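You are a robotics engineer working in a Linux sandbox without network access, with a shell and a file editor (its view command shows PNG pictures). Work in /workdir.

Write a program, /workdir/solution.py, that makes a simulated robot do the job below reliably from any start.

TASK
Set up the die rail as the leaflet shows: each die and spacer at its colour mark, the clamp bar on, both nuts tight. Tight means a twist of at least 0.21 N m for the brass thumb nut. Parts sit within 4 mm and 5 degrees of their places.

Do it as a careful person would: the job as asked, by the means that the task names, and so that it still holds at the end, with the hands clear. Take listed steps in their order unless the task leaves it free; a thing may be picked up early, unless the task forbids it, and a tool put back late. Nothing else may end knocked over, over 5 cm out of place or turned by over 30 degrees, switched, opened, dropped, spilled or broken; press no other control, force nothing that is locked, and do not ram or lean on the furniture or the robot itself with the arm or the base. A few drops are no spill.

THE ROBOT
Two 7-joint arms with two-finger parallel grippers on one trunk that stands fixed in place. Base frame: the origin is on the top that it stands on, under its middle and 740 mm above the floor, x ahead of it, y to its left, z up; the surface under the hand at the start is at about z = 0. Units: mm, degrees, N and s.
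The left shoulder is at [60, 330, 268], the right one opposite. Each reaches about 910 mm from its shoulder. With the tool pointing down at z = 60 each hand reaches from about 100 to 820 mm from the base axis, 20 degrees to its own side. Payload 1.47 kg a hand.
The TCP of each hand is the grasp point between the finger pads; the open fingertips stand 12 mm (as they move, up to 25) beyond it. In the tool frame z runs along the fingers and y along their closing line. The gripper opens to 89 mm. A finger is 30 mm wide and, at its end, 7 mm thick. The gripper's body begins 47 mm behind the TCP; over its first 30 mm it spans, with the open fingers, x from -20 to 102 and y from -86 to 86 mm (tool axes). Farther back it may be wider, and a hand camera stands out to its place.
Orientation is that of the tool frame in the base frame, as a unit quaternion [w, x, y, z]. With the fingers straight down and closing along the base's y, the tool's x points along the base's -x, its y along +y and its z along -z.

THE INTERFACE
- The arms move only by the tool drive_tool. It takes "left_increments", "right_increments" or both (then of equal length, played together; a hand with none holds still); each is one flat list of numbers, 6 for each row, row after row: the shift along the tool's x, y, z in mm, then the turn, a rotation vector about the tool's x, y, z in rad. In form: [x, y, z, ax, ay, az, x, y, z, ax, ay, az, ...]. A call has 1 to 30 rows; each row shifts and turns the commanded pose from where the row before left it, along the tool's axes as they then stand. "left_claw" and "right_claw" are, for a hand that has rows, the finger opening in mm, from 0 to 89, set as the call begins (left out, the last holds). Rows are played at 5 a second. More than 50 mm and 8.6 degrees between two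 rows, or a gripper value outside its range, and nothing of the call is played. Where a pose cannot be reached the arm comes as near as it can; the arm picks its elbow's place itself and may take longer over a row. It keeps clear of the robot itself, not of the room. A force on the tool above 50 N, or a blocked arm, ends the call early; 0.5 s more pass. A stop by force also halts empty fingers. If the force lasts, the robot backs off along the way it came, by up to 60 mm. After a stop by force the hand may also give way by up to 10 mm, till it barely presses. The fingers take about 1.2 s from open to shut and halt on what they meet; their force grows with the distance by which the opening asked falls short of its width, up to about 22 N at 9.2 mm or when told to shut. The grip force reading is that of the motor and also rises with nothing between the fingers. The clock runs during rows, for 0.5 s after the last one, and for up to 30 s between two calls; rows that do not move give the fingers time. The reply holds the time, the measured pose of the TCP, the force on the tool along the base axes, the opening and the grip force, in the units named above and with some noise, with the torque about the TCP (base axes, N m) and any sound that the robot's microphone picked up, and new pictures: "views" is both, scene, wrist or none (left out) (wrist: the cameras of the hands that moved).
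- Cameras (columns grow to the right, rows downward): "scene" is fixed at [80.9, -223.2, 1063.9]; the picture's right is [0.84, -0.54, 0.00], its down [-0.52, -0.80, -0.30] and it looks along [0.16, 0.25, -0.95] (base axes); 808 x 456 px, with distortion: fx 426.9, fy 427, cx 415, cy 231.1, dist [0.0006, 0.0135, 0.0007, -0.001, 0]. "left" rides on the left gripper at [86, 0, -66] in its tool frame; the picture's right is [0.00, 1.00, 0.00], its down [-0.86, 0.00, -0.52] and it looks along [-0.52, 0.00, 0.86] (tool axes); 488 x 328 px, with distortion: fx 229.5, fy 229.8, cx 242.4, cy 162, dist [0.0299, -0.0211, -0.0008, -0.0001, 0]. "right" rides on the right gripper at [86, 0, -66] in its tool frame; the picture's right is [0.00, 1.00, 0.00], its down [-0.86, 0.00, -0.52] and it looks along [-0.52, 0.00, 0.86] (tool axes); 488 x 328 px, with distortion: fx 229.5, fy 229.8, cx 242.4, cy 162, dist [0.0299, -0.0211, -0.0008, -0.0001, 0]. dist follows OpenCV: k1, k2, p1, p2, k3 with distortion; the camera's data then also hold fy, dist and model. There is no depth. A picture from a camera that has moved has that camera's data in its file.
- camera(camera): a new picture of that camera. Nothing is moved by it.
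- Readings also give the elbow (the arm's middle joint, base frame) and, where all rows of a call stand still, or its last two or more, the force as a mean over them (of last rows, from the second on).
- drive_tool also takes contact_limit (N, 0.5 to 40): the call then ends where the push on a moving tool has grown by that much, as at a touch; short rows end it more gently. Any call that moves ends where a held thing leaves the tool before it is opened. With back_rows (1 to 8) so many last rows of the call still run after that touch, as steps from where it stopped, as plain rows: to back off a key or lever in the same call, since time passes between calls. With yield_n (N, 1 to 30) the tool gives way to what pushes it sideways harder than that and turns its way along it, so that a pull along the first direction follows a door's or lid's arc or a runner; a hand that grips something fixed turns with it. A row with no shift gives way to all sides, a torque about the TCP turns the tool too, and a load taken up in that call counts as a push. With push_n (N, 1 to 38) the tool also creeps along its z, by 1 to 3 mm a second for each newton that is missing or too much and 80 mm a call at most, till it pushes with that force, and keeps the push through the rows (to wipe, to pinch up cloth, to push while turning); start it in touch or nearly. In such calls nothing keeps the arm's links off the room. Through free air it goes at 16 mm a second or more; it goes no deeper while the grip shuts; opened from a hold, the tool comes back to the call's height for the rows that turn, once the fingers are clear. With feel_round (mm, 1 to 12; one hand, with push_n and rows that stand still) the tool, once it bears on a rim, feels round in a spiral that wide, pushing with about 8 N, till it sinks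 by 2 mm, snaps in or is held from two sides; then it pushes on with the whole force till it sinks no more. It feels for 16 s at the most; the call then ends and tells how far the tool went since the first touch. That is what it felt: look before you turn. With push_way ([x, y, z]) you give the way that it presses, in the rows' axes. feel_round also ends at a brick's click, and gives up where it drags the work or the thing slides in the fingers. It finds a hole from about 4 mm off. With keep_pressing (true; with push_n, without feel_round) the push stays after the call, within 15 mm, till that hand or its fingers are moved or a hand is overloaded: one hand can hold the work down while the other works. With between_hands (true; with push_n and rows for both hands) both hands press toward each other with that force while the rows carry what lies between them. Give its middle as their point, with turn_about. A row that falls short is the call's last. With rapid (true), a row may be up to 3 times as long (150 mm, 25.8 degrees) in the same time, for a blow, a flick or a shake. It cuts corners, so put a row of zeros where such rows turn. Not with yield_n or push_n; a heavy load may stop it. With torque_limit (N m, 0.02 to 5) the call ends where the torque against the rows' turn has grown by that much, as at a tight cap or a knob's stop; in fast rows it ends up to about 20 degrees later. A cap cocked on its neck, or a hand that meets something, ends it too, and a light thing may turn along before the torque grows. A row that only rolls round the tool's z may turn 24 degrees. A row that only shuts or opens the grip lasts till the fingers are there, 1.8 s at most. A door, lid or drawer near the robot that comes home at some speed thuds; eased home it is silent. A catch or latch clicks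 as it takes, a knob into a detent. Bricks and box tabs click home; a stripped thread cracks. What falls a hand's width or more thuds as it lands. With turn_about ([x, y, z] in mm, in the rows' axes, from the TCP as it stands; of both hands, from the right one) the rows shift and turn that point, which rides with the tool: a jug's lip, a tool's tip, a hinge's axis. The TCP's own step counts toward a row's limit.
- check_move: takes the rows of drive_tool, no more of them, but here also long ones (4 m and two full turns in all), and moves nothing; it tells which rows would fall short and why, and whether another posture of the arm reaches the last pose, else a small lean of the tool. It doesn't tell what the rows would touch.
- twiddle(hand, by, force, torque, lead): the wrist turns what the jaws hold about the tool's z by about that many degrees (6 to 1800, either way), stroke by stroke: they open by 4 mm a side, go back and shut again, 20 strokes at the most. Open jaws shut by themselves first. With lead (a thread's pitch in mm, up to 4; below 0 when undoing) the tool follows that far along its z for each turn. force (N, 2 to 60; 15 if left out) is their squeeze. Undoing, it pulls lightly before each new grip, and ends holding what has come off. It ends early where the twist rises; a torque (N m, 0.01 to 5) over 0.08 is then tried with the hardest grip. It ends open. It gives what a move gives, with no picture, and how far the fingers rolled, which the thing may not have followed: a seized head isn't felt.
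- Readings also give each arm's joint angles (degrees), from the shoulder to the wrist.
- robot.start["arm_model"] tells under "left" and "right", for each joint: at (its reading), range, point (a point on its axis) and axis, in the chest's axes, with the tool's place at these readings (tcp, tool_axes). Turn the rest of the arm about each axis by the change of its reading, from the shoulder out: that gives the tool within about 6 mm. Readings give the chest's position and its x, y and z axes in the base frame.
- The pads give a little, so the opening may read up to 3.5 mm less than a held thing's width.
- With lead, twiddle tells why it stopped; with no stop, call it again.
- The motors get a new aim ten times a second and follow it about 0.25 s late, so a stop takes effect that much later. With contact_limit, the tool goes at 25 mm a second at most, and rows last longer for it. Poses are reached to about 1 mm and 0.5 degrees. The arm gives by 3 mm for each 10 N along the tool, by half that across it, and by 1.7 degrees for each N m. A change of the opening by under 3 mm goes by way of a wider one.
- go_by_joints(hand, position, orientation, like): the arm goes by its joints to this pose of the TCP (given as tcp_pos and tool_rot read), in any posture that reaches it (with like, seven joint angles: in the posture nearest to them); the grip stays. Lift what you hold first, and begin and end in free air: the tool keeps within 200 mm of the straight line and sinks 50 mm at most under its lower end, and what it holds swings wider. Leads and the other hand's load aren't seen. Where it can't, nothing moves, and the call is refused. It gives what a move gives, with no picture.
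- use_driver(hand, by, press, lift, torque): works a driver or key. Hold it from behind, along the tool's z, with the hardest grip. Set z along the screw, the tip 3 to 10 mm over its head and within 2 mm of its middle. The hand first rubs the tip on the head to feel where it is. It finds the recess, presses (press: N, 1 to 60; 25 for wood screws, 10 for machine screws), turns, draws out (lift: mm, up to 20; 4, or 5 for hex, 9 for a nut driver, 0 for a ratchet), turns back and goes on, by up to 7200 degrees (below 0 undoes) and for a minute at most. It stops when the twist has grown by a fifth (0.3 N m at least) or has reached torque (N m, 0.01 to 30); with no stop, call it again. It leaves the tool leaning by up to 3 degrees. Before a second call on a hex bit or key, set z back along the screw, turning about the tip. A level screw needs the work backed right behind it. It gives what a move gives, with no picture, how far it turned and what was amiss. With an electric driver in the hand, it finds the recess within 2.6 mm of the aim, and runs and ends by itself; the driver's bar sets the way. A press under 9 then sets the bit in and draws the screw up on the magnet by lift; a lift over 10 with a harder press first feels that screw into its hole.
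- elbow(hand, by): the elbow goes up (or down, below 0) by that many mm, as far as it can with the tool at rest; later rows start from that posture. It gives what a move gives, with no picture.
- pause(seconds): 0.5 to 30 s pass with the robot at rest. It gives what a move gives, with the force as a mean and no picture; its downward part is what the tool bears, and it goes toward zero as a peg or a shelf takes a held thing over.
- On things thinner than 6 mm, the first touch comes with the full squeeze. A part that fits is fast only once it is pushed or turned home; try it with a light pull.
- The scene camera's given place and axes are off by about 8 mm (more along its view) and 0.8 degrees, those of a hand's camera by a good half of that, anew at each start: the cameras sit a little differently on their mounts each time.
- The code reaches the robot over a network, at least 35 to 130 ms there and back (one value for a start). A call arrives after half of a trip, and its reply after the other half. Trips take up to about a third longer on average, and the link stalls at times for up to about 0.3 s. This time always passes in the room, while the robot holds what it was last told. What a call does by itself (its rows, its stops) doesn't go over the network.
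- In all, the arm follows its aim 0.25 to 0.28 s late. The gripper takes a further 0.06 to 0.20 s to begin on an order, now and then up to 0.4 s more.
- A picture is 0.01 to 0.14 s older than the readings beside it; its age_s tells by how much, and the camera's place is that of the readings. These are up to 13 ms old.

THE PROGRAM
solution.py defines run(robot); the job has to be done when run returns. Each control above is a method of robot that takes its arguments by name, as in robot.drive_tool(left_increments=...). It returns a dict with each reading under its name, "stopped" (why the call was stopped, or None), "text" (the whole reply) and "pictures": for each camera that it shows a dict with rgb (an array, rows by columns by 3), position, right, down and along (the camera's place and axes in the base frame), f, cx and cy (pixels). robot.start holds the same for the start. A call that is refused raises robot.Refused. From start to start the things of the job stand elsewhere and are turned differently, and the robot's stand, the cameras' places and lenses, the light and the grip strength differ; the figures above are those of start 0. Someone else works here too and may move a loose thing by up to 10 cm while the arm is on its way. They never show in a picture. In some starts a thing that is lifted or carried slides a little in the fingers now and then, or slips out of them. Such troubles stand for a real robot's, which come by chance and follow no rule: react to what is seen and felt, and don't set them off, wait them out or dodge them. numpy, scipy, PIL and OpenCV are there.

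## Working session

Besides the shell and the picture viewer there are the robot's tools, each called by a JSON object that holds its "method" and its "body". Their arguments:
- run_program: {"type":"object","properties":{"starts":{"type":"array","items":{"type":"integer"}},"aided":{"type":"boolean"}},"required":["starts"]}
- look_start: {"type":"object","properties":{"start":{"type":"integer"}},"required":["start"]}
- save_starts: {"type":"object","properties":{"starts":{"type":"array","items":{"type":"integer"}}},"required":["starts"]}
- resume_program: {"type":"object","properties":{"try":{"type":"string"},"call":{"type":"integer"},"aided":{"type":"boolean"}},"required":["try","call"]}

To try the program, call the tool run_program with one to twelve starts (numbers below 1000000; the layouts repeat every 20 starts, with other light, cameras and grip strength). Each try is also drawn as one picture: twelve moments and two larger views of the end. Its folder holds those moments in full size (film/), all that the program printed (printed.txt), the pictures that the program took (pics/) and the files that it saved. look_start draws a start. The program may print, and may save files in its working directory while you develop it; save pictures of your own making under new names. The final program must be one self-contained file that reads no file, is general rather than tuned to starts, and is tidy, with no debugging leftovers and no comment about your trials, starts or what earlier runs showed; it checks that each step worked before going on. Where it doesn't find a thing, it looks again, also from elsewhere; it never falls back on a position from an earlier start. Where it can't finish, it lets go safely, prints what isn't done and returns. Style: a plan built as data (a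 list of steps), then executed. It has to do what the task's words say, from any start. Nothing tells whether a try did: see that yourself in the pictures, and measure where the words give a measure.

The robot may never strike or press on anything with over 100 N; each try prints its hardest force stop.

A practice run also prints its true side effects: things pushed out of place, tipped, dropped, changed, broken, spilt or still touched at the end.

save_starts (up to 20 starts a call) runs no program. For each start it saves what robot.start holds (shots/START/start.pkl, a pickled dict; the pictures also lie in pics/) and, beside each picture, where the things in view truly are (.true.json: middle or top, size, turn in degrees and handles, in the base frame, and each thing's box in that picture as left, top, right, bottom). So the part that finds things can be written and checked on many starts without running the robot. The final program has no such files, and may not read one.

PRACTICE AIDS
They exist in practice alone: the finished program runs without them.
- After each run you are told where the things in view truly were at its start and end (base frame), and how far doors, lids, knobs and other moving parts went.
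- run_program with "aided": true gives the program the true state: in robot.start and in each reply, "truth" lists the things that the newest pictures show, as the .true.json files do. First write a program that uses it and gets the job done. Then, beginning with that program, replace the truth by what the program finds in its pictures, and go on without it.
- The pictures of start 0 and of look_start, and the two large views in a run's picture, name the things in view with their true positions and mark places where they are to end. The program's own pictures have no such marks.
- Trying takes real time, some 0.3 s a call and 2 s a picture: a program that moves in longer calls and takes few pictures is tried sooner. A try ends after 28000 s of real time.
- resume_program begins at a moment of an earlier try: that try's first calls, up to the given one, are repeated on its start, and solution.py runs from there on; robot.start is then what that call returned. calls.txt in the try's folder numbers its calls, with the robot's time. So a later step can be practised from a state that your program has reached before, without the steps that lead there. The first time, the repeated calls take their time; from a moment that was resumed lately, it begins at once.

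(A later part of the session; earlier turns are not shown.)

```bash
cd /workdir; cat src/a_*.py src/b_*.py
```

```text
"""Set up the die rail: seat six dies and two spacers, lay the clamp bar on, tighten both nuts.

The hand cameras are calibrated on the rail's colour marks. Every thing is then found by matching
its known shape in several pictures, and grips and paths are checked against those shapes.
Units are mm, degrees and N; a pose is a 4 x 4 matrix in the base frame.
"""
import itertools
from contextlib import suppress
from dataclasses import dataclass, field, replace
from functools import cached_property, lru_cache

import cv2
import numpy as np
from numpy.linalg import inv, norm
from scipy.optimize import least_squares
from scipy.sparse.csgraph import dijkstra
from scipy.spatial.transform import Rotation


class Trouble(Exception):
    """A step did not work as planned; it may be tried again."""


class Refusal(Trouble):
    """The robot did not accept a call, and nothing moved."""


# ---------------------------------------------------------------- poses

X, Y, Z = np.eye(3)


def unit(vectors):
    return vectors / (norm(vectors, axis=-1, keepdims=True) + 1e-12)


def grid(*axes):
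    return np.stack(np.meshgrid(*axes, indexing="ij"), -1).reshape(-1, len(axes)).astype(float)


def frame(axes=np.eye(3), origin=(0, 0, 0)):
    axes, origin = np.asarray(axes, float), np.asarray(origin, float)
    pose = np.zeros(np.broadcast_shapes(axes.shape[:-2], origin.shape[:-1]) + (4, 4))
    pose[..., :3, :3], pose[..., :3, 3], pose[..., 3, 3] = axes, origin, 1
    return pose


def shift(*origin):
    return frame(origin=origin if len(origin) == 3 else origin[0])


def spin(vectors):
    """The rotation matrices of rotation vectors in degrees."""
    angle = np.radians(norm(vectors, axis=-1))[..., None, None]
    cross = np.cross(np.eye(3), unit(vectors)[..., None, :])
    return np.eye(3) + np.sin(angle) * cross + (1 - np.cos(angle)) * cross @ cross


def turn(axis, degrees):
    return frame(spin(np.asarray(degrees, float)[..., None] * axis))


def twist(pose):
    """The rotation vector of a pose, in degrees."""
    return np.degrees(Rotation.from_matrix(pose[..., :3, :3]).as_rotvec())


def apply(pose, points):
    return points @ np.swapaxes(pose[..., :3, :3], -1, -2) + (
        pose[..., None, :3, 3] if np.ndim(points) > 1 else pose[..., :3, 3])


def nudge(pose, steps, pivot):
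    """The pose turned about a point by steps[:3] (degrees) and shifted by steps[3:]."""
    axes = spin(steps[..., :3])
    return frame(axes, pivot + steps[..., 3:] - (axes @ pivot[..., None])[..., 0]) @ pose


def difference(start, end):
    """The steps that nudge one pose onto another, about its origin."""
    return np.r_[twist(end @ inv(start)), end[:3, 3] - start[:3, 3]]


def lean(pose):
    """The angle between a pose's z axis and the vertical, in degrees."""
    return np.degrees(np.arccos(np.clip(pose[..., 2, 2], -1, 1)))


# ---------------------------------------------------------------- shapes

DIRECTIONS = (turn(Z, 137.508 * np.arange(200)) @ turn(Y, np.degrees(np.arccos(np.linspace(-1, 1, 200)))))[:, :3, 2]


class Solid:
    """A convex outline drawn out along an axis. A thin one is a label on another solid."""

    def __init__(self, outline, low, high, material, axis=2):
        outline = np.array(outline, float)
        order = np.argsort([a for a in range(3) if a != axis] + [axis])
        self.rims = [np.c_[outline, np.full(len(outline), h)][:, order] for h in sorted((low, high))]
        self.corners = np.vstack(self.rims)
        self.low, self.high = self.corners.min(0), self.corners.max(0)
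        way = np.eye(3)[axis]
        walls = unit(np.cross(np.roll(self.rims[0], -1, 0) - self.rims[0], way))
        walls *= np.sign(walls[0] @ (self.rims[0][0] - self.corners.mean(0)))
        self.normals = np.vstack([walls, -way, way])
        self.offsets = (self.normals @ self.corners.T).max(1)
        self.material = material
        self.thin = (self.high - self.low).min() < 0.5

    def distance(self, points):
        """Below zero inside; outside, never more than the true distance."""
        gap = (self.normals @ points.T - self.offsets[:, None]).max(0)
        return np.where(gap > 0, np.maximum(gap, norm(points - points.clip(self.low, self.high), axis=1)), gap)

    def cast(self, eye, rays):
        """After how many of their lengths the rays meet the solid."""
        slope = (self.normals @ rays.T).astype(np.float32) + 1e-9
        crossing = (self.offsets - self.normals @ eye).astype(np.float32)[:, None] / slope
        enter, leave = np.where(slope < 0, crossing, 0).max(0), np.where(slope > 0, crossing, np.inf).min(0)
        return np.where((enter > 0) & (enter < leave), enter, np.inf)

    def edges(self):
        """Each edge's two ends and the normals of the faces that meet there."""
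        count = len(self.rims[0])
        for i in range(count):
            yield self.rims[0][i], self.rims[1][i], self.normals[(i - 1) % count], self.normals[i]
            for side, rim in enumerate(self.rims):
                yield rim[i], rim[(i + 1) % count], self.normals[i], self.normals[count + side]

    def patches(self, spacing):
        """Points spread over the faces, with their normals and areas."""
        for normal, offset in zip(self.normals, self.offsets):
            corners = self.corners[abs(self.corners @ normal - offset) < 1e-6]
            first = unit(corners[1] - corners[0])
            axes = np.array([first, np.cross(normal, first)])
            low, size = (corners @ axes.T).min(0), np.ptp(corners @ axes.T, axis=0)
            if size.min() > 0.5:
                counts = np.maximum(1, np.round(size / spacing)).astype(int)
                cells = low + grid(*[(np.arange(n) + 0.5) / n for n in counts]) * size
                points = cells @ axes + normal * offset
                yield points[self.distance(points) < 1e-6], normal, np.prod(size / counts)

    def cloud(self, spacing):
        """Points on the edges and faces, for collision tests."""
        edges = [np.linspace(start, end, 2 + int(norm(end - start) / spacing))[1:-1] for start, end, *_ in self.edges()]
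        return np.vstack([self.corners] + edges + [points for points, *_ in self.patches(1.6 * spacing)])


def box(x0, x1, y0, y1, z0, z1, material):
    return Solid([(x0, y0), (x1, y0), (x1, y1), (x0, y1)], z0, z1, material)


def peg(x, y, radius, z0, z1, material, sides=12):
    angles = (np.arange(sides) + 0.5) * 2 * np.pi / sides
    return Solid(np.c_[x + radius * np.cos(angles), y + radius * np.sin(angles)], z0, z1, material)


class Shape:
    """A rigid shape, the attitudes in which it rests, and the turns that leave it looking the same."""

    def __init__(self, solids, spacing, rests=(np.eye(4),), twins=1, margin=0.0):
        self.solids, self.spacing, self.margin = solids, spacing, margin
        self.thick = [solid for solid in solids if not solid.thin]
        self.corners = np.vstack([solid.corners for solid in solids])
        self.hull = box(*np.c_[self.corners.min(0), self.corners.max(0)].ravel(), "any")
        self.middle = self.hull.corners.mean(0)
        self.radius = norm(self.corners - self.middle, axis=1).max()
        self.rests = np.array([self.grounded(rest) for rest in rests])
        self.twins = turn(Z, np.arange(twins) * 360 / twins)

    def grounded(self, attitude):
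        """The pose with this attitude that stands on the table, its middle over the origin."""
        return shift(*-apply(attitude, self.middle)[:2], -apply(attitude, self.corners)[:, 2].min()) @ attitude

    def distance(self, points, cap=25.0):
        low, high = points.min(0) - cap, points.max(0) + cap
        near = [solid for solid in self.thick if (solid.low < high).all() and (solid.high > low).all()]
        return np.min([np.full(len(points), cap)] + [solid.distance(points) for solid in near], axis=0)

    def hides(self, points, eye):
        rays = points + 0.5 * unit(eye - points) - eye
        return np.min([solid.cast(eye, rays) for solid in self.thick], axis=0) < 1

    @cached_property
    def cloud(self):
        return np.vstack([solid.cloud(self.spacing) for solid in self.thick])

    @cached_property
    def skin(self):
        """Points, normals, areas and materials of the outer faces."""
        rows, materials = [], []
        for solid in self.solids:
            for points, normal, area in solid.patches(self.spacing):
                bare = np.all([other.distance(points + 0.05 * normal) > 0 for other in self.solids], axis=0)
                rows += [np.r_[point, normal, area] for point in points[bare]]
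                materials += [solid.material] * int(bare.sum())
        rows = np.array(rows)
        return rows[:, :3], rows[:, 3:6], rows[:, 6], np.array(materials)

    @cached_property
    def outline(self):
        """Points, directions, the two face normals and lengths of the pieces of real edges."""
        rows = []
        for solid in self.solids:
            for start, end, one, two in solid.edges():
                length = norm(end - start)
                if length < 0.5:
                    continue
                count = max(1, round(length / (0.7 * self.spacing)))
                points = start + np.outer((np.arange(count) + 0.5) / count, end - start)
                filled = sum(self.distance(points + 0.1 * unit(a * one + b * two)) < 0
                             for a in (-1, 1) for b in (-1, 1))
                keep = filled == 0 if solid.thin else filled % 2 == 1
                rows += [np.r_[point, (end - start) / length, one, two, length / count] for point in points[keep]]
        rows = np.array(rows)
        return rows[:, :3], rows[:, 3:6], rows[:, 6:9], rows[:, 9:12], rows[:, 12]

    def seen_edges(self, eye):
        """Which edge pieces show from an eye in the shape's frame; blunt ones only at the outline."""
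        points, _, one, two, _ = self.outline
        sharp = (one * two).sum(1) < 0.75
        rim = ((eye - points) * one).sum(1) * ((eye - points) * two).sum(1) < 0
        return (sharp | rim) & ~self.hides(points, eye)

    @cached_property
    def sights(self):
        """Which skin points and edge pieces show from each of the DIRECTIONS."""
        eyes = self.middle + DIRECTIONS * (170 + self.radius)
        return (np.array([~self.hides(self.skin[0], eye) for eye in eyes]),
                np.array([self.seen_edges(eye) for eye in eyes]))


BODY, FLANGE, TANG, SHOULDER = 12.0, 20.0, 10.0, 18.0   # a die's half widths; its flange's foot and top
DIE_TOP, SPACER_TOP = 52.0, 40.0
NUT_HEAD, NUT_TOP = 10.0, 22.0
BAR_TOP, KNOB_TOP, KNOB = 7.0, 43.0, 8.8
SEAT, WALL, STUD_TOP = 24.0, 32.0, 50.0                 # heights on the rail
STOP, STUD_X, STUD_Y, MARK_Y = 153.4, 187.0, -25.1, -52.7

ROW = [("blue", 60), ("white", 25), ("black", 30), ("red", 50),
       ("green", 35), ("black", 30), ("yellow", 30), ("purple", 40)]
MARKS = [sum(length + 0.25 for _, length in ROW[:i]) + ROW[i][1] / 2 - 150.875 for i in range(len(ROW))]


@lru_cache(None)
def die_shape(colour, length):
    """A die or, if black, a spacer: x along the rail, z up from the foot of its tang."""
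    half = length / 2
    metal = "black" if colour == "black" else "steel"
    solids = [Solid([(-5, 0), (5, 0), (6.7, 2.5), (6.7, TANG), (-6.7, TANG), (-6.7, 2.5)], -half, half, metal, 0),
              box(-half, half, -FLANGE, FLANGE, TANG, SHOULDER, metal)]
    if colour == "black":
        solids.append(box(-half, half, -BODY, BODY, SHOULDER, SPACER_TOP, metal))
    else:
        solids.append(box(-half, half, -BODY, BODY, SHOULDER, 44, metal))
        for s in (-1, 1):
            solids += [Solid([(0, 44), (s * BODY, 44), (s * BODY, DIE_TOP), (s * 8, DIE_TOP)], -half, half, metal, 0),
                       box(2 - half, half - 2, s * BODY, s * (BODY + 0.2), 26, 48, colour),
                       box(1.5 - half, half - 1.5, s * 13, s * 19.2, SHOULDER, SHOULDER + 0.2, colour)]
    side = 110.0 if colour == "black" else 103.2
    return Shape(solids, 5.0, [np.eye(4), turn(X, 33.7), turn(X, side), turn(Y, 90), turn(X, 180)], twins=2)


NUT = Shape([peg(0, 0, 7.2, 0, NUT_HEAD, "brass"), peg(0, 0, 15, NUT_HEAD, NUT_TOP, "brass"),
             peg(0, 0, 4.2, NUT_TOP, NUT_TOP + 0.1, "brass")], 3.5, turn(X, [0, 55, 90, 180]), twins=12)
BAR = Shape([box(-203, 203, -12, 12, 0, BAR_TOP, "steel"), peg(0, 0, KNOB, BAR_TOP, KNOB_TOP, "red", 16)]
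            + [peg(s * STUD_X, 0, 4.8, BAR_TOP, BAR_TOP + 0.1, "any") for s in (-1, 1)], 7.0, twins=2)
RAIL = Shape([box(-210, 210, -65.3, 30, 0, 12, "rail"), box(-210, 210, -65.3, -7.8, 12, SEAT, "rail"),
              box(-210, 210, 7.8, 30, 12, SEAT, "rail"), box(-210, 210, -40, -21.5, SEAT, WALL, "rail")]
             + [solid for s in (-1, 1) for solid in (
                 box(s * STOP, s * 210, -7.8, 7.8, 12, SEAT, "rail"),
                 box(s * STOP, s * 210, -21.5, 30, SEAT, 31, "rail"),
                 box(s * 210, s * 232, -29, -6, 0, 4, "rail"), peg(s * 221, -17.6, 5, 4, 7, "steel"),
                 peg(s * STUD_X, STUD_Y, 4, WALL, STUD_TOP, "steel"))]
             + [box(x - length / 2 + 0.8, x + length / 2 - 0.8, MARK_Y - 10.1, MARK_Y + 10.1, SEAT, SEAT + 0.2,
                    "any" if colour == "black" else colour) for (colour, length), x in zip(ROW, MARKS)], 6.0)
BLOCK = Shape([box(-36, 36, -140, 140, 0, 9, "wood")] + [box(-36, 36, low, high, 9, 20, "wood") for low, high in (
    (-140, -120), (-105, -45), (-30, 30), (45, 105), (120, 140))], 12.0, twins=2)
REST = Shape([box(-130, 130, -51, -7, 0, 6, "wood"), box(-60, 60, -7, 51, 0, 6, "wood")]
             + [box(s * 102, s * 118, -51, -7, 6, 14, "wood") for s in (-1, 1)], 10.0)
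LEAFLET = Shape([Solid([(3, 0), (0, 2), (184, 264), (187, 262)], -210, 210, "paper", 0),
                 Solid([(3, 0), (187, 262), (187, 0)], -165, 165, "any", 0), box(-210, 210, 6, 187, 0, 3, "any")],
                20.0, margin=6.0)
TRUNK = Shape([peg(0, 0, 52, 0, 60, "any"), box(-125, 55, -35, 35, 60, 105, "any"),
               Solid([(40, 105), (-25, 105), (-275, 900), (-215, 900)], -28, 28, "any", 1)]
              + [peg(60, y, radius, 0, top, "any") for y in (-330, 330) for radius, top in ((67, 15), (56, 230))]
              + [box(-60, 10, y - 25, y + 25, 0, 80, "any") for y in (-330, 330)], 20.0)
LOW_THINGS = Shape([box(-100, 900, -900, 900, 0, 72, "any")], 50.0)
TALL_THINGS = Shape([Solid([(460, 0), (650, 275), (900, 275), (900, 0)], -900, 900, "any", 1)], 50.0)


@dataclass(eq=False)
class Thing:
    name: str
    shape: Shape
    pose: np.ndarray = None     # None while its place is not known
    views: tuple = ()           # close pictures that show it at this place
    fitted: bool = False        # it has been put on the rail

    @property
    def middle(self):
        return apply(self.pose, self.shape.middle)


def clearance(things, points, radii=0.0, cap=25.0):
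    """For each set of balls (the last axis but one), its distance from the things, up to the cap."""
    flat = points.reshape(-1, 3)
    radii = np.broadcast_to(radii, points.shape[:-1]).ravel()
    result = np.full(len(flat), cap)
    x, y, z = np.ascontiguousarray(flat.T)
    for thing in things:
        reach = cap + radii.max() + thing.shape.margin
        corners = apply(thing.pose, thing.shape.hull.corners)
        (x0, y0, _), (x1, y1, z1) = corners.min(0) - reach, corners.max(0) + reach
        near = np.flatnonzero((z < z1) & (x > x0) & (x < x1) & (y > y0) & (y < y1))
        if len(near):
            gap = thing.shape.distance(apply(inv(thing.pose), flat[near]), reach) - radii[near] - thing.shape.margin
            result[near] = np.minimum(result[near], gap)
    return result.reshape(points.shape[:-1]).min(-1)
# ---------------------------------------------------------------- arms

MOUNT = frame(np.transpose([(0, 1, 0), (-0.8559, 0, -0.5172), (-0.5172, 0, 0.8559)]), (86.4, 0, -66.1))
DOWN = turn(Y, 180)
WIDE, PAD, PAD_LENGTH = 89, 15.5, 41.0
JOINT_MARGINS = np.array([8, 8, 8, 3, 8, 8, 8])
POSTURES = np.array([(0, 0, 0, 110, 0, 70, 0), (-25, 0, 35, 110, 0, 70, 0), (25, 0, -35, 110, 0, 70, 0),
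                     (-45, 10, 70, 110, 0, 70, 0), (45, 10, -70, 110, 0, 70, 0)], float)


def fingertip(opening):
    """How far the fingertips stand beyond the TCP; the fingers swing on links 55 mm long."""
    return np.sqrt(55 ** 2 - (opening / 2 - 9) ** 2) - 30


@lru_cache(None)
def gripper(opening):
    """The hand in the tool frame, at a whole number of mm of opening."""
    y, z = opening / 2, fingertip(opening)
    knee_y, knee_z = np.interp(opening, (24, WIDE), (64, 86)), np.interp(opening, (24, WIDE), (-42, -64))
    fingers, links = [], []
    for s in (-1, 1):
        fingers += [box(-PAD, PAD, s * y, s * (y + 7), z - PAD_LENGTH, z, "any"),
                    box(-9, 9, s * (y + 7), s * (y + 12.5), z - PAD_LENGTH, z - 8, "any")]
        links.append(Solid([(s * (y + 2), z - 40), (s * (y + 19), z - 40), (s * knee_y, knee_z + 5),
                            (s * knee_y, knee_z - 10), (s * 40, -100), (s * 10, -60)], -13, 13, "any", 0))
    body = [Solid([(-22, -47), (22, -47), (38, -85), (38, -150), (-38, -150), (-38, -85)], -52, 52, "any", 1),
            box(-56, -38, -16, 16, -122, -84, "any"), peg(0, 0, 52, -185, -150, "any", 8),
            Solid([(38, -100), (84, -60), (104, -66), (112, -90), (92, -112), (38, -135)], -22, 22, "any", 1)]
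    shape = Shape(fingers + links + body, 16.0)
    shape.cloud = np.vstack([solid.cloud(6.0 if solid in fingers else 16.0) for solid in shape.solids])
    return shape


def aiming(target, yaw, pitch, distance):
    """Tool poses from which the hand's camera has the target in the middle of its picture."""
    camera = turn(Z, yaw) @ turn(Y, -np.asarray(pitch)) @ DOWN @ frame(MOUNT[:3, :3])
    return shift(target) @ camera @ shift(-np.asarray(distance, float)[..., None] * Z) @ inv(MOUNT)


class Chain:
    """The joints of one arm, described at their zero readings, with balls that enclose its links."""

    def __init__(self, model, chest):
        self.limits = np.transpose(model["range"])
        self.axes, self.points = unit(np.array(model["axis"]) @ chest[:3, :3].T), apply(chest, np.array(model["point"]))
        back = self.links(-np.array(model["at"]))
        self.axes = np.einsum("jab,jb->ja", back[:, :3, :3], self.axes)
        self.points = apply(back, self.points[:, None])[:, 0]
        axes = Rotation.from_matrix(np.transpose(model["tool_axes"])).as_matrix()
        self.tip = back[-1] @ chest @ frame(axes, model["tcp"])
        shoulder, elbow, wrist, flange = self.points[[1, 3, 5, 6]]
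        balls = ([(1, centre, 75) for centre in np.linspace(shoulder, self.points[2], 5)]
                 + [(3, centre, 70) for centre in np.linspace(elbow, wrist, 6)]
                 + [(5, flange - drop * self.tip[:3, 2], 50) for drop in (50, 90, 120)])
        self.ball_links, self.ball_centres, self.radii = map(np.array, zip(*balls))
        self.housing = shoulder + 12 * Z + np.outer((-53, 53), self.axes[1])    # the shoulder motor's two ends

    def links(self, joints):
        axes = spin(joints[..., None] * self.axes)
        poses = frame(axes, self.points - (axes @ self.points[..., None])[..., 0])
        for i in range(1, 7):
            poses[..., i, :, :] = poses[..., i - 1, :, :] @ poses[..., i, :, :]
        return poses

    def tool(self, joints):
        return self.links(joints)[..., -1, :, :] @ self.tip

    def balls(self, joints):
        return apply(self.links(joints)[..., self.ball_links, :, :], self.ball_centres[:, None])[..., 0, :]

    def solve(self, goals, seeds, rounds=25):
        """Joint angles for each goal near its seed, and whether they reach it well inside the limits."""
        joints = np.array(np.broadcast_to(seeds, (len(goals), 7)))
        stiffness = np.array([1, 1, 0.1, 1, 1, 1, 1])
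        for _ in range(rounds):
            links = self.links(joints)
            tool = links[:, -1] @ self.tip
            error = np.c_[goals[:, :3, 3] - tool[:, :3, 3], 3.5 * twist(goals @ inv(tool))]
            if abs(error).max() < 0.05:
                break
            axes = (links[..., :3, :3] @ self.axes[..., None])[..., 0]
            levers = tool[:, None, :3, 3] - apply(links, self.points[:, None])[:, :, 0]
            rates = np.concatenate([np.radians(np.cross(axes, levers)), 3.5 * axes], -1) * stiffness[:, None]
            step = stiffness * (rates @ np.linalg.solve(rates.mT @ rates + 0.1 * np.eye(6), error[..., None]))[..., 0]
            joints += step * np.minimum(1, 25 / (abs(step).max(1, keepdims=True) + 1e-9))
        inside = ((joints > self.limits[0] + JOINT_MARGINS) & (joints < self.limits[1] - JOINT_MARGINS)).all(1)
        folded_onto_foot = (joints[:, 3] > 169) & (joints[:, 1] < -75)
        return joints, inside & ~folded_onto_foot & (norm(error, axis=1) < 1)

    def postures(self, goals):
        """Joint angles in several postures for each goal, plainest first, and which of them are valid."""
        seeds = np.tile(POSTURES, (len(goals), 1))
        goals = np.repeat(goals, len(POSTURES), 0)
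        away = goals[:, :3, 3] - 200 * goals[:, :3, 2] - self.points[0]
        seeds[:, 0] += self.axes[0, 2] * np.degrees(np.arctan2(away[:, 1], away[:, 0]))
        seeds[:, 6] = twist(inv(self.tool(seeds)) @ goals)[:, 2] * np.sign(self.axes[6] @ self.tip[:3, 2])
        joints, valid = self.solve(goals, (self.solve(goals, seeds)[0] + 180) % 360 - 180, rounds=2)
        return joints.reshape(-1, len(POSTURES), 7), valid.reshape(-1, len(POSTURES))


class Arm:
    """One arm's controls and readings."""

    def __init__(self, robot, side):
        self.robot, self.side = robot, side
        start = robot.start
        self.chain = Chain(start["arm_model"][side], frame(np.transpose(start["chest axes"]), start["chest position"]))
        self.reading = start
        self.aim = self.pose
        self.claw = WIDE
        outward = np.sign(self.chain.points[0, 1])
        self.rest_pose = shift(350, 630 * outward, 320) @ turn(Z, -130 * outward) @ DOWN
        self.rest_joints = self.chain.postures(self.rest_pose[None])[0][0, 0]
        self.mount = MOUNT
        self.joints_before = self.joints                    # as its last call began
        self.trail = []                                     # the joint angles at which its swings began
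        self.load, self.hold, self.width = None, None, 0    # the held thing, its pose in the tool frame, its width

    def read(self, name):
        return np.array(self.reading[f"{self.side}_{name}"], float)

    @property
    def pose(self):
        return frame(Rotation.from_quat(self.read("tool_rot"), scalar_first=True).as_matrix(), self.read("tcp_pos"))

    @property
    def joints(self):
        return self.read("joint angles")

    @property
    def opening(self):
        return float(self.read("grip_width"))

    def has_lost_load(self):
        return self.opening < self.width - 6

    def call(self, control, **arguments):
        """Run a control that may move the arm, and tell why it was stopped, if it was."""
        self.joints_before = self.joints
        try:
            self.reading = getattr(self.robot, control)(**arguments)
        except self.robot.Refused as refusal:
            raise Refusal(f"{control} was refused: {refusal}") from None
        if self.load and self.has_lost_load():
            raise Trouble(f"the {self.load.name} slipped out of the fingers")
        return self.reading["stopped"]

    def drive(self, rows, claw=None, **options):
        if claw is not None:
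            self.claw = options[f"{self.side}_claw"] = float(np.clip(claw, 0, WIDE))
        stopped = self.call("drive_tool", **{f"{self.side}_increments": np.ravel(rows).tolist()}, **options)
        if stopped or "push_n" in options:
            self.aim = self.pose
        return stopped

    def rows(self, start, goal, step):
        """Equal rows along the straight line between two poses."""
        move = inv(start) @ goal
        angles = twist(move)
        count = int(np.clip(np.ceil(max(norm(move[:3, 3]) / step, norm(angles) / 7)), 1, 28))
        return [np.r_[move[:3, 3] @ spin(angles * i / count), np.radians(angles)] / count for i in range(count)]

    def glide(self, goal, step=25.0, **options):
        """Go along a straight line; after a touch, the aim lies on that line, as far as the tool got."""
        start, steps = self.aim, difference(self.aim, goal)
        self.aim = goal
        stopped = self.drive(self.rows(start, goal, step) + [np.zeros(6)] * 2, **options)
        if stopped and "as was asked" in stopped:
            share = np.clip((self.pose - start)[:3, 3] @ steps[3:] / (steps[3:] @ steps[3:] + 1e-9), 0, 1)
            self.aim = nudge(start, share * steps, start[:3, 3])
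        return stopped

    def move(self, goal, step=25.0, may_fall_short=False, **options):
        if self.glide(goal, step, **options):
            raise Trouble(f"the {self.side} hand met something")
        if norm(difference(self.pose, goal)) > 7:
            self.aim = self.pose
            if not may_fall_short:
                raise Trouble(f"the {self.side} hand fell short of its goal")

    def may_reach(self, goal):
        """Whether the robot's own model allows a pose; it is asked only about poses near its body."""
        if norm(goal[:2, 3] - grid([60], [-330, 0, 330]), axis=1).min() > 250:
            return True
        move = inv(self.aim) @ goal
        row = np.r_[move[:3, 3], np.radians(twist(move))].tolist()
        return "no clear posture" not in self.robot.check_move(**{f"{self.side}_increments": row})["text"]

    def press(self, force, rows=np.zeros((8, 6)), **options):
        """Creep straight down until the hand pushes with this force."""
        return self.drive(rows, push_n=force, push_way=(-self.aim[2, :3]).tolist(), **options)

    def swing(self, joints, goal, splits=3):
        """Go straight in the joints. With a load, a swing that is refused as a whole is made in parts."""
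        self.trail.append(self.joints)
        try:
            stopped = self.call("go_by_joints", hand=self.side, position=goal[:3, 3].tolist(), like=joints.tolist(),
                                orientation=Rotation.from_matrix(goal[:3, :3]).as_quat(scalar_first=True).tolist())
        except Refusal:
            if not (self.load and splits):
                raise
            halfway = (self.joints + joints) / 2
            self.swing(halfway, self.chain.tool(halfway), splits - 1)
            self.swing(joints, goal, splits - 1)
            return
        self.aim = self.pose if stopped else goal
        if stopped:
            raise Trouble(f"the arm was stopped on its way: {stopped}")

    def set_claw(self, opening):
        self.drive(np.zeros((5, 6)), claw=opening)

    def picture(self):
        self.drive(np.zeros((1, 6)), views="wrist")
        return self.reading["pictures"][self.side]

    def cloud(self):
        """Points on the hand and on what it holds, in the tool frame."""
        hand = gripper(round(max(self.opening, 12))).cloud
        return np.vstack([hand, apply(self.hold, self.load.shape.cloud)]) if self.load else hand
```

```bash
cd /workdir; cat src/c_*.py src/d_*.py
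```

```text
# ---------------------------------------------------------------- motion

DETOURS = np.array([(0, 0, 70), (-40, 0, 160), (90, 0, 60), (-170, 0, 90), (30, 130, 110), (30, -130, 110)])
BODY_GIVES = 1.5, 14, 28        # the body's model is cautious, and the robot guards itself: a tight way may cut into it


class Mover:
    """Moves the arms clear of the things, the table, the robot and each other."""

    def __init__(self, robot):
        self.arms = [Arm(robot, "left"), Arm(robot, "right")]
        self.trunk = Thing("trunk", TRUNK, np.eye(4))
        self.things = [self.trunk]

    def other(self, arm):
        return self.arms[arm is self.arms[0]]

    def known(self, *without):
        held = [arm.load for arm in self.arms]
        return [thing for thing in self.things if thing.pose is not None and thing not in held + list(without)]

    def obstacles(self, *without):
        """The known things, and the space in which the others may stand."""
        spaces = {TALL_THINGS if thing.shape is LEAFLET else LOW_THINGS for thing in self.things if thing.pose is None}
        return self.known(*without) + [Thing("unseen", space, np.eye(4)) for space in spaces]

    def hand_room(self, poses, cloud, *without, cap=25.0):
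        """The clearance of points that ride with the tool, at each of its poses."""
        points = apply(poses, cloud)
        return np.minimum(clearance(self.obstacles(*without), points, cap=cap), points[..., 2].min(-1))

    def link_room(self, arm, joints):
        """The clearance of an arm's links from the things and the table."""
        balls, radii = arm.chain.balls(joints), arm.chain.radii
        return np.minimum(clearance(self.obstacles(self.trunk), balls, radii), (balls[..., 2] - radii).min(-1))

    def body_room(self, arm, joints, cloud, as_is=False):
        """The clearance of an arm and its hand from the rest of the robot. An idle arm counts as parked."""
        other, radii = self.other(arm), arm.chain.radii
        beside = other.joints if as_is or other.load else other.rest_joints
        hand, tools = other.chain.tool(beside), arm.chain.tool(joints)
        things = [Thing("hand", gripper(round(max(other.opening, 12))), hand)]
        things += [replace(other.load, pose=hand @ other.hold)] if other.load else []
        balls, points = arm.chain.balls(joints), apply(tools, cloud[::5])
        theirs, housing = other.chain.balls(beside), apply(other.chain.links(beside)[0], other.chain.housing)

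        def apart(one, one_radii, two, two_radii):
            gaps = norm(one[..., None, :] - two[..., None, :, :], axis=-1)
            return (gaps - np.reshape(one_radii, (-1, 1)) - two_radii).min((-1, -2))

        return np.min([clearance([self.trunk] + things, balls[..., 2:, :], radii[2:]), clearance(things, points),
                       apart(balls, radii, theirs, radii) - 20, apart(points, 0, theirs, radii),
                       apart(balls, radii, housing, 82), apart(apply(tools, gripper(WIDE).corners), 0, housing, 82),
                       apart(points, 0, balls[..., :9, :], radii[:9] - 10),
                       apart(balls[..., 10:, :], radii[10:], balls[..., :3, :], radii[:3] - 10)], axis=0)

    def reach(self, arm, goals, cloud, onward=(), tightest=0):
        """The best joint angles for each goal and its onward poses, and their cost: infinite where there are none."""
        joints, valid = arm.chain.postures(goals)
        tightness = np.zeros(valid.shape)
        for poses in goals, *onward:
            if valid.any():
                there, reached = arm.chain.solve(poses[valid.nonzero()[0]], joints[valid])
                tightness[valid] = np.maximum(tightness[valid], 8 - self.body_room(arm, there, cloud))
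                valid[valid] = reached & (self.link_room(arm, there) > 8) & (tightness[valid] <= tightest)
        strain = (abs(joints[..., 2]) / 40 + np.maximum(0, abs(joints[..., 6]) - 140) / 20 + tightness / 3
                  + np.maximum(0, joints[..., 3] - 160) / 8 + np.maximum(0, 40 - joints[..., 3]) / 10)
        cost = np.where(valid, strain + abs(joints - arm.joints).max(-1) / 300, np.inf)
        best = np.arange(len(goals)), cost.argmin(1)
        return joints[best], cost[best]

    def sweep_is_clear(self, arm, start, end, cloud, give):
        """Whether the straight way in the joints is free; near its ends it may be as narrow as they are."""
        path = np.linspace(start, end, 3 + int(abs(end - start).max() / 3))
        tools = arm.chain.tool(path)
        places = tools[:, :3, 3]
        if (norm(np.cross(places - places[0], unit(places[-1] - places[0])), axis=1).max() > 150
                or places[:, 2].min() < places[[0, -1], 2].min() - 35):
            return False
        for room, wanted, slack in ((self.hand_room(tools, cloud), 20, 1.5), (self.link_room(arm, path), 8, 1.5),
                                    (self.body_room(arm, path, cloud, as_is=True), 8, give)):
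            for i in 0, -1:
                wanted = np.minimum(wanted, room[i] - slack + 0.08 * norm(places - places[i], axis=1))
            if (room < wanted).any():
                return False
        return True

    def route(self, arm, joints, cloud):
        """The joint angles to pass on the shortest free way, if need be through higher, nearer or earlier poses."""
        if self.sweep_is_clear(arm, arm.joints, joints, cloud, BODY_GIVES[0]):
            return []
        seeds = np.repeat([*np.linspace(arm.joints, joints, 4), arm.rest_joints], len(DETOURS), 0)
        vias, valid = arm.chain.solve(shift(np.resize(DETOURS, (len(seeds), 3))) @ arm.chain.tool(seeds), seeds)
        vias = np.array([*vias[valid], *arm.trail[-4:], arm.rest_joints])
        room = np.minimum(self.link_room(arm, vias), self.body_room(arm, vias, cloud, as_is=True))
        stops = np.array([arm.joints, joints, *vias[(self.hand_room(arm.chain.tool(vias), cloud) > 14) & (room > 6)]])
        for give in BODY_GIVES:
            lengths = 40 + norm(stops[:, None] - stops, axis=-1)
            is_clear = lru_cache(None)(lambda a, b: self.sweep_is_clear(arm, stops[a], stops[b], cloud, give))
            while (towards_goal := dijkstra(lengths, indices=1, return_predecessors=True)[1])[0] >= 0:
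                route = [0]
                while route[-1] != 1:
                    route.append(towards_goal[route[-1]])
                blocked = next((leg for leg in itertools.pairwise(route) if not is_clear(*sorted(leg))), None)
                if not blocked:
                    return stops[route[1:-1]]
                lengths[blocked] = lengths[blocked[::-1]] = np.inf
        raise Trouble(f"no clear way for the {arm.side} arm")

    def travel(self, arm, goal, joints):
        """Go to a pose in free air, once the other arm is out of the way."""
        if not self.other(arm).load and joints is not arm.rest_joints:
            self.park(self.other(arm))
        for via in self.route(arm, joints, arm.cloud()):
            arm.swing(via, arm.chain.tool(via))
        arm.swing(joints, goal)

    def go_to_one(self, arm, goals, costs):
        """Go to the cheapest of these poses that is free and in reach."""
        cloud = arm.cloud()
        order = [i for i in np.argsort(costs) if np.isfinite(costs[i])]
        for first in range(0, len(order), 16):
            batch = np.array(order[first:first + 16])
            batch = batch[self.hand_room(goals[batch], cloud) > 14]
            if not len(batch):
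                continue
            joints, strain = self.reach(arm, goals[batch], cloud)
            for i in np.argsort(costs[batch] + strain)[:min(3, np.isfinite(strain).sum())]:
                try:
                    return self.travel(arm, goals[batch[i]], joints[i])
                except Trouble:
                    continue
        raise Trouble(f"the {arm.side} arm cannot get there")

    def park(self, arm):
        if abs(arm.joints - arm.rest_joints).max() > 10:
            self.travel(arm, arm.rest_pose, arm.rest_joints)
# ---------------------------------------------------------------- pictures

# How each material looks next to the mat: clusters of (share, middle, spread) in the logarithms of
# red over green, blue over green and brightness. Upright steel and black faces mirror the mat.
LOOKS = {
    "any": [],
    "mat": [(0.94, (0, 0, 0), (0.024, 0.02, 0.19)), (0.06, (0.02, 0.01, -0.55), (0.035, 0.025, 0.35))],
    "wood": [(0.7, (0.28, 0.08, 0.66), (0.03, 0.03, 0.22)), (0.3, (0.28, 0.04, -0.17), (0.05, 0.04, 0.3))],
    "rail": [(0.75, (0.23, 0.21, -0.32), (0.025, 0.025, 0.38)), (0.25, (0.13, 0.14, -1.4), (0.1, 0.09, 0.4))],
    "paper": [(1, (0.24, 0.09, 0.36), (0.025, 0.03, 0.42))],
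    "steel": [(0.6, (0.25, 0.15, 0.08), (0.028, 0.027, 0.45)), (0.15, (0.25, 0.13, -0.27), (0.08, 0.11, 0.3)),
              (0.25, (0.06, 0.03, -0.56), (0.045, 0.03, 0.22))],
    "black": [(0.4, (0.23, 0.16, -0.46), (0.025, 0.022, 0.25)), (0.6, (0.19, 0.1, -1.18), (0.075, 0.04, 0.28))],
    "brass": [(0.65, (0.45, -0.76, -0.03), (0.05, 0.16, 0.33)), (0.2, (0.28, -0.73, -0.77), (0.09, 0.32, 0.25)),
              (0.15, (0.27, -0.37, 0.74), (0.06, 0.18, 0.2))],
    "blue": [(0.6, (-0.15, 0.63, -0.53), (0.1, 0.06, 0.36)), (0.4, (0.03, 0.5, -0.33), (0.07, 0.07, 0.34))],
    "white": [(1, (0.23, 0.1, 0.35), (0.025, 0.03, 0.37))],
    "red": [(0.5, (1.13, 0.06, -0.68), (0.17, 0.04, 0.28)), (0.5, (0.92, 0.1, -0.06), (0.2, 0.035, 0.3))],
    "green": [(0.55, (-0.32, -0.27, -0.33), (0.09, 0.06, 0.37)), (0.45, (-0.57, -0.42, -0.8), (0.09, 0.05, 0.25))],
    "yellow": [(0.6, (0.43, -1.0, -0.52), (0.04, 0.21, 0.27)), (0.4, (0.39, -0.59, 0.07), (0.04, 0.16, 0.33))],
    "purple": [(0.6, (0.69, 0.78, -0.3), (0.08, 0.09, 0.35)), (0.4, (0.52, 0.57, -0.2), (0.08, 0.1, 0.33))]}
MATERIALS = list(LOOKS)
TINTS = np.arange(-1, 1.7, 0.015), np.arange(-1.7, 1.2, 0.015), np.arange(-2.6, 1.6, 0.12)
LINK = Shape([peg(0, 0, 62, -55, 55, "any", 8)], 50.0)


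@lru_cache(None)
def likeness_table(material):
    """For all the TINTS, the logarithm of their likelihood on this material, in twelfths."""
    density = np.full([len(axis) for axis in TINTS], 0.02, np.float32)
    for share, middle, spread in LOOKS[material]:
        bells = [np.float32(np.exp(-0.5 * ((axis - m) / s) ** 2) / (2.507 * s))
                 for axis, m, s in zip(TINTS, middle, spread)]
        density += share * np.einsum("i,j,k->ijk", *bells)
    return np.int8(np.round(12 * np.log(density))).ravel()


def sample(image, pixels, method=cv2.INTER_LINEAR):
    """An image's values at a table of pixels; zero outside."""
    return cv2.remap(image, np.asarray(pixels, np.float32), None, method)


class View:
    """A picture of a hand's camera, free of distortion, and where the robot stood when it was taken."""

    def __init__(self, arm, other):
        picture = arm.picture()
        axes = Rotation.from_matrix(np.transpose([picture["right"], picture["down"], picture["along"]])).as_matrix()
        self.arm, self.tool = arm, frame(axes @ MOUNT[:3, :3].T, arm.pose[:3, 3])
        self.lens = np.array([[picture["f"], 0, picture["cx"]], [0, picture["fy"], picture["cy"]], [0, 0, 1]])
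        self.size = picture["rgb"].shape[1::-1]
        maps = cv2.initUndistortRectifyMap(self.lens, np.array(picture["dist"]), None, self.lens, self.size, cv2.CV_32F)
        self.rgb = cv2.remap(np.asarray(picture["rgb"], np.uint8), *maps, cv2.INTER_CUBIC, None, cv2.BORDER_REPLICATE)
        self.robot = [Thing("hand", gripper(round(max(each.opening, 12))), pose)
                      for each, pose in ((arm, self.tool), (other, other.pose))]
        self.robot += [Thing("link", LINK, shift(centre))
                       for each in (arm, other) for centre in each.chain.balls(each.joints)]

    @property
    def pose(self):
        return self.tool @ self.arm.mount

    @property
    def eye(self):
        return self.pose[:3, 3]

    @property
    def projection(self):
        return self.lens @ inv(self.pose)[:3]

    def project(self, points):
        """The pixels and depths of points."""
        seen = apply(self.projection, points)
        return seen[..., :2] / np.maximum(seen[..., 2:], 1), seen[..., 2]

    def rays(self, pixels):
        return np.c_[pixels, np.ones(len(pixels))] @ (self.pose[:3, :3] @ inv(self.lens)).T

    def on_level(self, pixels, height):
        rays = self.rays(pixels)
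        return self.eye + rays * ((height - self.eye[2]) / np.minimum(rays[:, 2:], -1e-3))

    def frames(self, points, border=0):
        pixels, depth = self.project(points)
        return (depth > 20) & (pixels > border).all(-1) & (pixels < np.subtract(self.size, border)).all(-1)

    def render(self, things):
        """The depth of the robot and the things, grown a little, and their materials at half size."""
        rows, columns = self.size[1] // 2, self.size[0] // 2
        rays = self.rays(2 * grid(range(rows), range(columns))[:, ::-1] + 0.5).reshape(rows, columns, 3)
        depth, material = np.full((rows, columns), 9999, np.float32), np.zeros((rows, columns), np.uint8)
        for thing in self.robot + things:
            projection, eye = self.projection @ thing.pose, apply(inv(thing.pose), self.eye)
            for solid in thing.shape.solids:
                corners = apply(projection, solid.corners)
                pixels = corners[:, :2] / np.maximum(corners[:, 2:], 1) / 2
                (left, top), (right, bottom) = np.clip([pixels.min(0) - 1, pixels.max(0) + 2], 0, (columns, rows))
                window = np.s_[int(top):int(bottom), int(left):int(right)]
                if corners[:, 2].max() > 20 and depth[window].size:
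                    hit = solid.cast(eye, rays[window].reshape(-1, 3) @ thing.pose[:3, :3]).reshape(depth[window].shape)
                    material[window][hit < depth[window]] = MATERIALS.index(solid.material)
                    depth[window] = np.minimum(depth[window], hit)
        depth = cv2.resize(cv2.erode(depth, None), self.size, interpolation=cv2.INTER_NEAREST)
        depth[:3] = depth[-3:] = depth[:, :3] = depth[:, -3:] = 0
        return depth, material

    def shows(self, points, depth):
        pixels, far = self.project(points)
        return (far > 20) & (far < sample(depth, pixels[None], cv2.INTER_NEAREST)[0] + 2)

    @cached_property
    def tints(self):
        """Each pixel's colour next to the mat's, as its index among the TINTS."""
        pixels = self.rgb[::4, ::4].reshape(-1, 3).astype(np.float32)
        red, green, blue = pixels.T
        mat = pixels[(green > 1.06 * red) & (green > 1.03 * blue) & (green > 50)]
        mat = np.median(mat, axis=0) if len(mat) > 200 else np.float32([85, 108, 91])
        logs = cv2.log(self.rgb.astype(np.float32) + 8) - np.log(mat + 8)
        tints = cv2.split(cv2.transform(logs, np.array([[1, -1, 0], [0, -1, 1], [1 / 3, 1 / 3, 1 / 3]])))
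        cells = [np.searchsorted((axis[1:] + axis[:-1]) / 2, tint) for axis, tint in zip(TINTS, tints)]
        return np.int32(np.ravel_multi_index(cells, [len(axis) for axis in TINTS]))

    def likeness(self, material):
        """The logarithm of each pixel's likelihood if it shows this material."""
        return likeness_table(material)[self.tints] / np.float32(12)

    def grain(self):
        """For each pixel, how clearly an edge runs there, times the cosine and sine of twice its direction."""
        image = cv2.GaussianBlur(np.sqrt(self.rgb.astype(np.float32)), (0, 0), 0.7)
        across, down = (cv2.Sobel(image, -1, *order) for order in ((1, 0), (0, 1)))
        xx, yy, xy = (cv2.transform(product, np.ones((1, 3))) for product in (across ** 2, down ** 2, across * down))
        return cv2.merge([(yy - xx) / (xx + yy + 8), -2 * xy / (xx + yy + 8)])

    def blobs(self, colour):
        """The middles of the patches of a strong colour, in pixels."""
        hue, saturation, value = cv2.split(cv2.cvtColor(self.rgb, cv2.COLOR_RGB2HSV))
        middle, spread = {"blue": (222, 20), "red": (358, 15), "yellow": (48, 13), "purple": (285, 24)}[colour]
        mask = (abs((2.0 * hue - middle + 180) % 360 - 180) < spread) & (saturation > 85) & (value > 45)
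        outlines = cv2.findContours(mask.astype(np.uint8), cv2.RETR_EXTERNAL, cv2.CHAIN_APPROX_SIMPLE)[0]
        moments = [cv2.moments(cv2.convexHull(outline)) for outline in outlines]
        return np.array([(m["m10"] / m["m00"], m["m01"] / m["m00"]) for m in moments if m["m00"] > 25]).reshape(-1, 2)

    def nearest_edges(self, pixels, normals, reach):
        """How far along each normal the best edge lies, and how strong it is."""
        image = cv2.GaussianBlur(self.rgb.astype(np.float32), (0, 0), 0.5)
        offsets = np.arange(-reach - 1, reach + 1.01, 0.25)
        lines = pixels[:, None] + offsets[:, None] * normals[:, None]
        along = (normals[:, ::-1] * (1, -1))[:, None]
        profiles = sum(sample(image, lines + side * along, cv2.INTER_CUBIC) for side in (-1, 0, 1)) / 3
        slopes, offsets = norm(profiles[:, 4:] - profiles[:, :-4], axis=2), offsets[3:-3]
        before, here, after = slopes[:, :-2], slopes[:, 1:-1], slopes[:, 2:]
        merit = np.where((here >= after) & (here > before), here * np.exp(-0.5 * (offsets / reach) ** 2), 0)
        best = np.arange(len(pixels)), merit.argmax(1)
        between = (before - after)[best] / np.minimum((before - 2 * here + after)[best], -1e-6)
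        return offsets[best[1]] + 0.125 * between.clip(-1, 1), np.where(merit[best] > 0, here[best], 0)


def fit_edges(views, shape, depths, place, slack, reaches=(2.5, 2, 1.5)):
    """The steps for which place(steps, view) lays the shape's edges on those in the pictures."""
    steps = np.zeros(len(slack))
    for reach in reaches:
        matches = []
        for view, depth in zip(views, depths):
            pose = place(steps, view)
            seen = shape.seen_edges(apply(inv(pose), view.eye)) & view.shows(apply(pose, shape.outline[0]), depth)
            if seen.any():
                points, ways, lengths = (shape.outline[i][seen] for i in (0, 1, 4))
                pixels = view.project(apply(pose, points))[0]
                along = view.project(apply(pose, points + ways * lengths[:, None]))[0] - pixels
                normals = unit(along[:, ::-1] * (1, -1))
                offsets, strengths = view.nearest_edges(pixels, normals, reach)
                weights = np.sqrt(np.clip((strengths - 3) / 22, 0, 1) * np.minimum(1, norm(along, axis=1) / 4))
                found = pixels + offsets[:, None] * normals
                if reach <= 2:
                    across = abs(found @ normals.T - (pixels * normals).sum(1))
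                    beside = abs(found @ unit(along).T - (pixels * unit(along)).sum(1)) < 0.5 * norm(along, axis=1) + 1
                    rivals = beside & (abs(normals @ normals.T) > 0.9) & (across < abs(offsets)[:, None] - 0.2)
                    weights[rivals.any(1)] = 0
                matches.append((view, points, found, normals * weights[:, None]))

        def misfit(trial):
            return np.concatenate([0.3 * trial / slack] + [
                ((view.project(apply(place(trial, view), points))[0] - pixels) * normals).sum(1)
                for view, points, pixels, normals in matches])

        steps = least_squares(misfit, steps, loss="cauchy", f_scale=0.2 * reach, max_nfev=8).x
    return steps


def slide(pose, steps, pivot):
    """The pose turned about the vertical by steps[0] and shifted along the table by steps[1:3]."""
    return nudge(pose, np.array([0, 0, *steps[:3], 0]), pivot)


STRONG_MARKS = {colour: np.array([x, MARK_Y, SEAT]) for (colour, _), x in zip(ROW, MARKS)
                if colour in ("blue", "red", "yellow", "purple")}


def find_rail(views):
    """The rail's rough pose from its row of colour marks, or None."""
    spots = [{colour: view.on_level(view.blobs(colour), SEAT) for colour in STRONG_MARKS} for view in views]
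    best, most = None, 2.0
    for seen, (one, two) in itertools.product(spots, itertools.combinations(STRONG_MARKS, 2)):
        for start, end in itertools.product(seen[one], seen[two]):
            if abs(norm(end - start) / norm(STRONG_MARKS[two] - STRONG_MARKS[one]) - 1) > 0.08:
                continue
            pose = (shift((start + end) / 2) @ turn(Z, np.degrees(np.arctan2(*(end - start)[1::-1])))
                    @ shift(-(STRONG_MARKS[one] + STRONG_MARKS[two]) / 2))
            hits = np.array([[norm(each[colour] - apply(pose, mark), axis=1).min(initial=99)
                              for colour, mark in STRONG_MARKS.items()] for each in spots])
            support = np.exp(-(hits / 22) ** 2).sum()
            if support > most and (hits < 10).all(1).any():
                best, most = pose, support
    return best


def calibrate(views, arms, rail, others):
    """Find how each camera sits on its mount, and the rail's exact pose, from pictures of the rail."""
    slack = np.r_[3, 30, 30, np.tile([0.7, 0.7, 0.7, 5, 5, 5], len(arms))]

    def mount(steps, arm):
        own = steps[3:].reshape(-1, 6)[arms.index(arm)]
        return arm.mount @ frame(spin(own[:3]), own[3:])

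    def place(steps, view):
        return view.pose @ inv(view.tool @ mount(steps, view.arm)) @ slide(rail.pose, steps, rail.middle)

    def accept(steps):
        rail.pose = slide(rail.pose, steps, rail.middle)
        for arm in arms:
            arm.mount = mount(steps, arm)

    matches = []
    for view in views:
        depth = view.render(others)[0]
        for colour, mark in STRONG_MARKS.items():
            blobs, half = view.blobs(colour), dict(ROW)[colour] / 2
            gaps = norm(view.on_level(blobs, SEAT) - apply(rail.pose, mark), axis=1)
            whole = view.shows(apply(rail.pose, mark + grid([-half - 6, 0, half + 6], [-15, 15], [0])), depth).all()
            if whole and gaps.min(initial=99) < 30:
                matches.append((view, mark, blobs[gaps.argmin()]))

    def misfit(steps):
        return np.concatenate([0.5 * steps / slack] + [
            view.project(apply(place(steps, view), mark))[0] - blob for view, mark, blob in matches])

    steps = least_squares(misfit, np.zeros(len(slack)), loss="soft_l1", f_scale=0.7).x
    errors = norm(misfit(steps)[len(slack):].reshape(-1, 2), axis=1)
    for arm in arms:
        if sum(view.arm is arm and error < 2 for (view, *_), error in zip(matches, errors)) < 7:
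            raise Trouble(f"the {arm.side} camera has seen too few of the rail's marks")
    accept(steps)
    accept(fit_edges(views, RAIL, [view.render(others)[0] for view in views], place, slack, (2.5, 2, 1.5, 1.5)))


def find_table(views):
    """The table's top, from where the pictures show the mat."""
    points = np.vstack([view.on_level(4 * np.argwhere(cv2.erode(
        np.uint8(view.likeness("mat")[::4, ::4] > 3), None))[:, ::-1], 0) for view in views])
    cells = np.unique(np.round(points[norm(points, axis=1) < 1300, :2] / 10), axis=0) * 10
    bounds = []
    for values in cells.T:
        levels, counts = np.unique(values, return_counts=True)
        bounds += list(levels[counts >= 12][[0, -1]] + (-5, 5))
    return Shape([box(*bounds, -200, -8, "mat")], 500.0)
```

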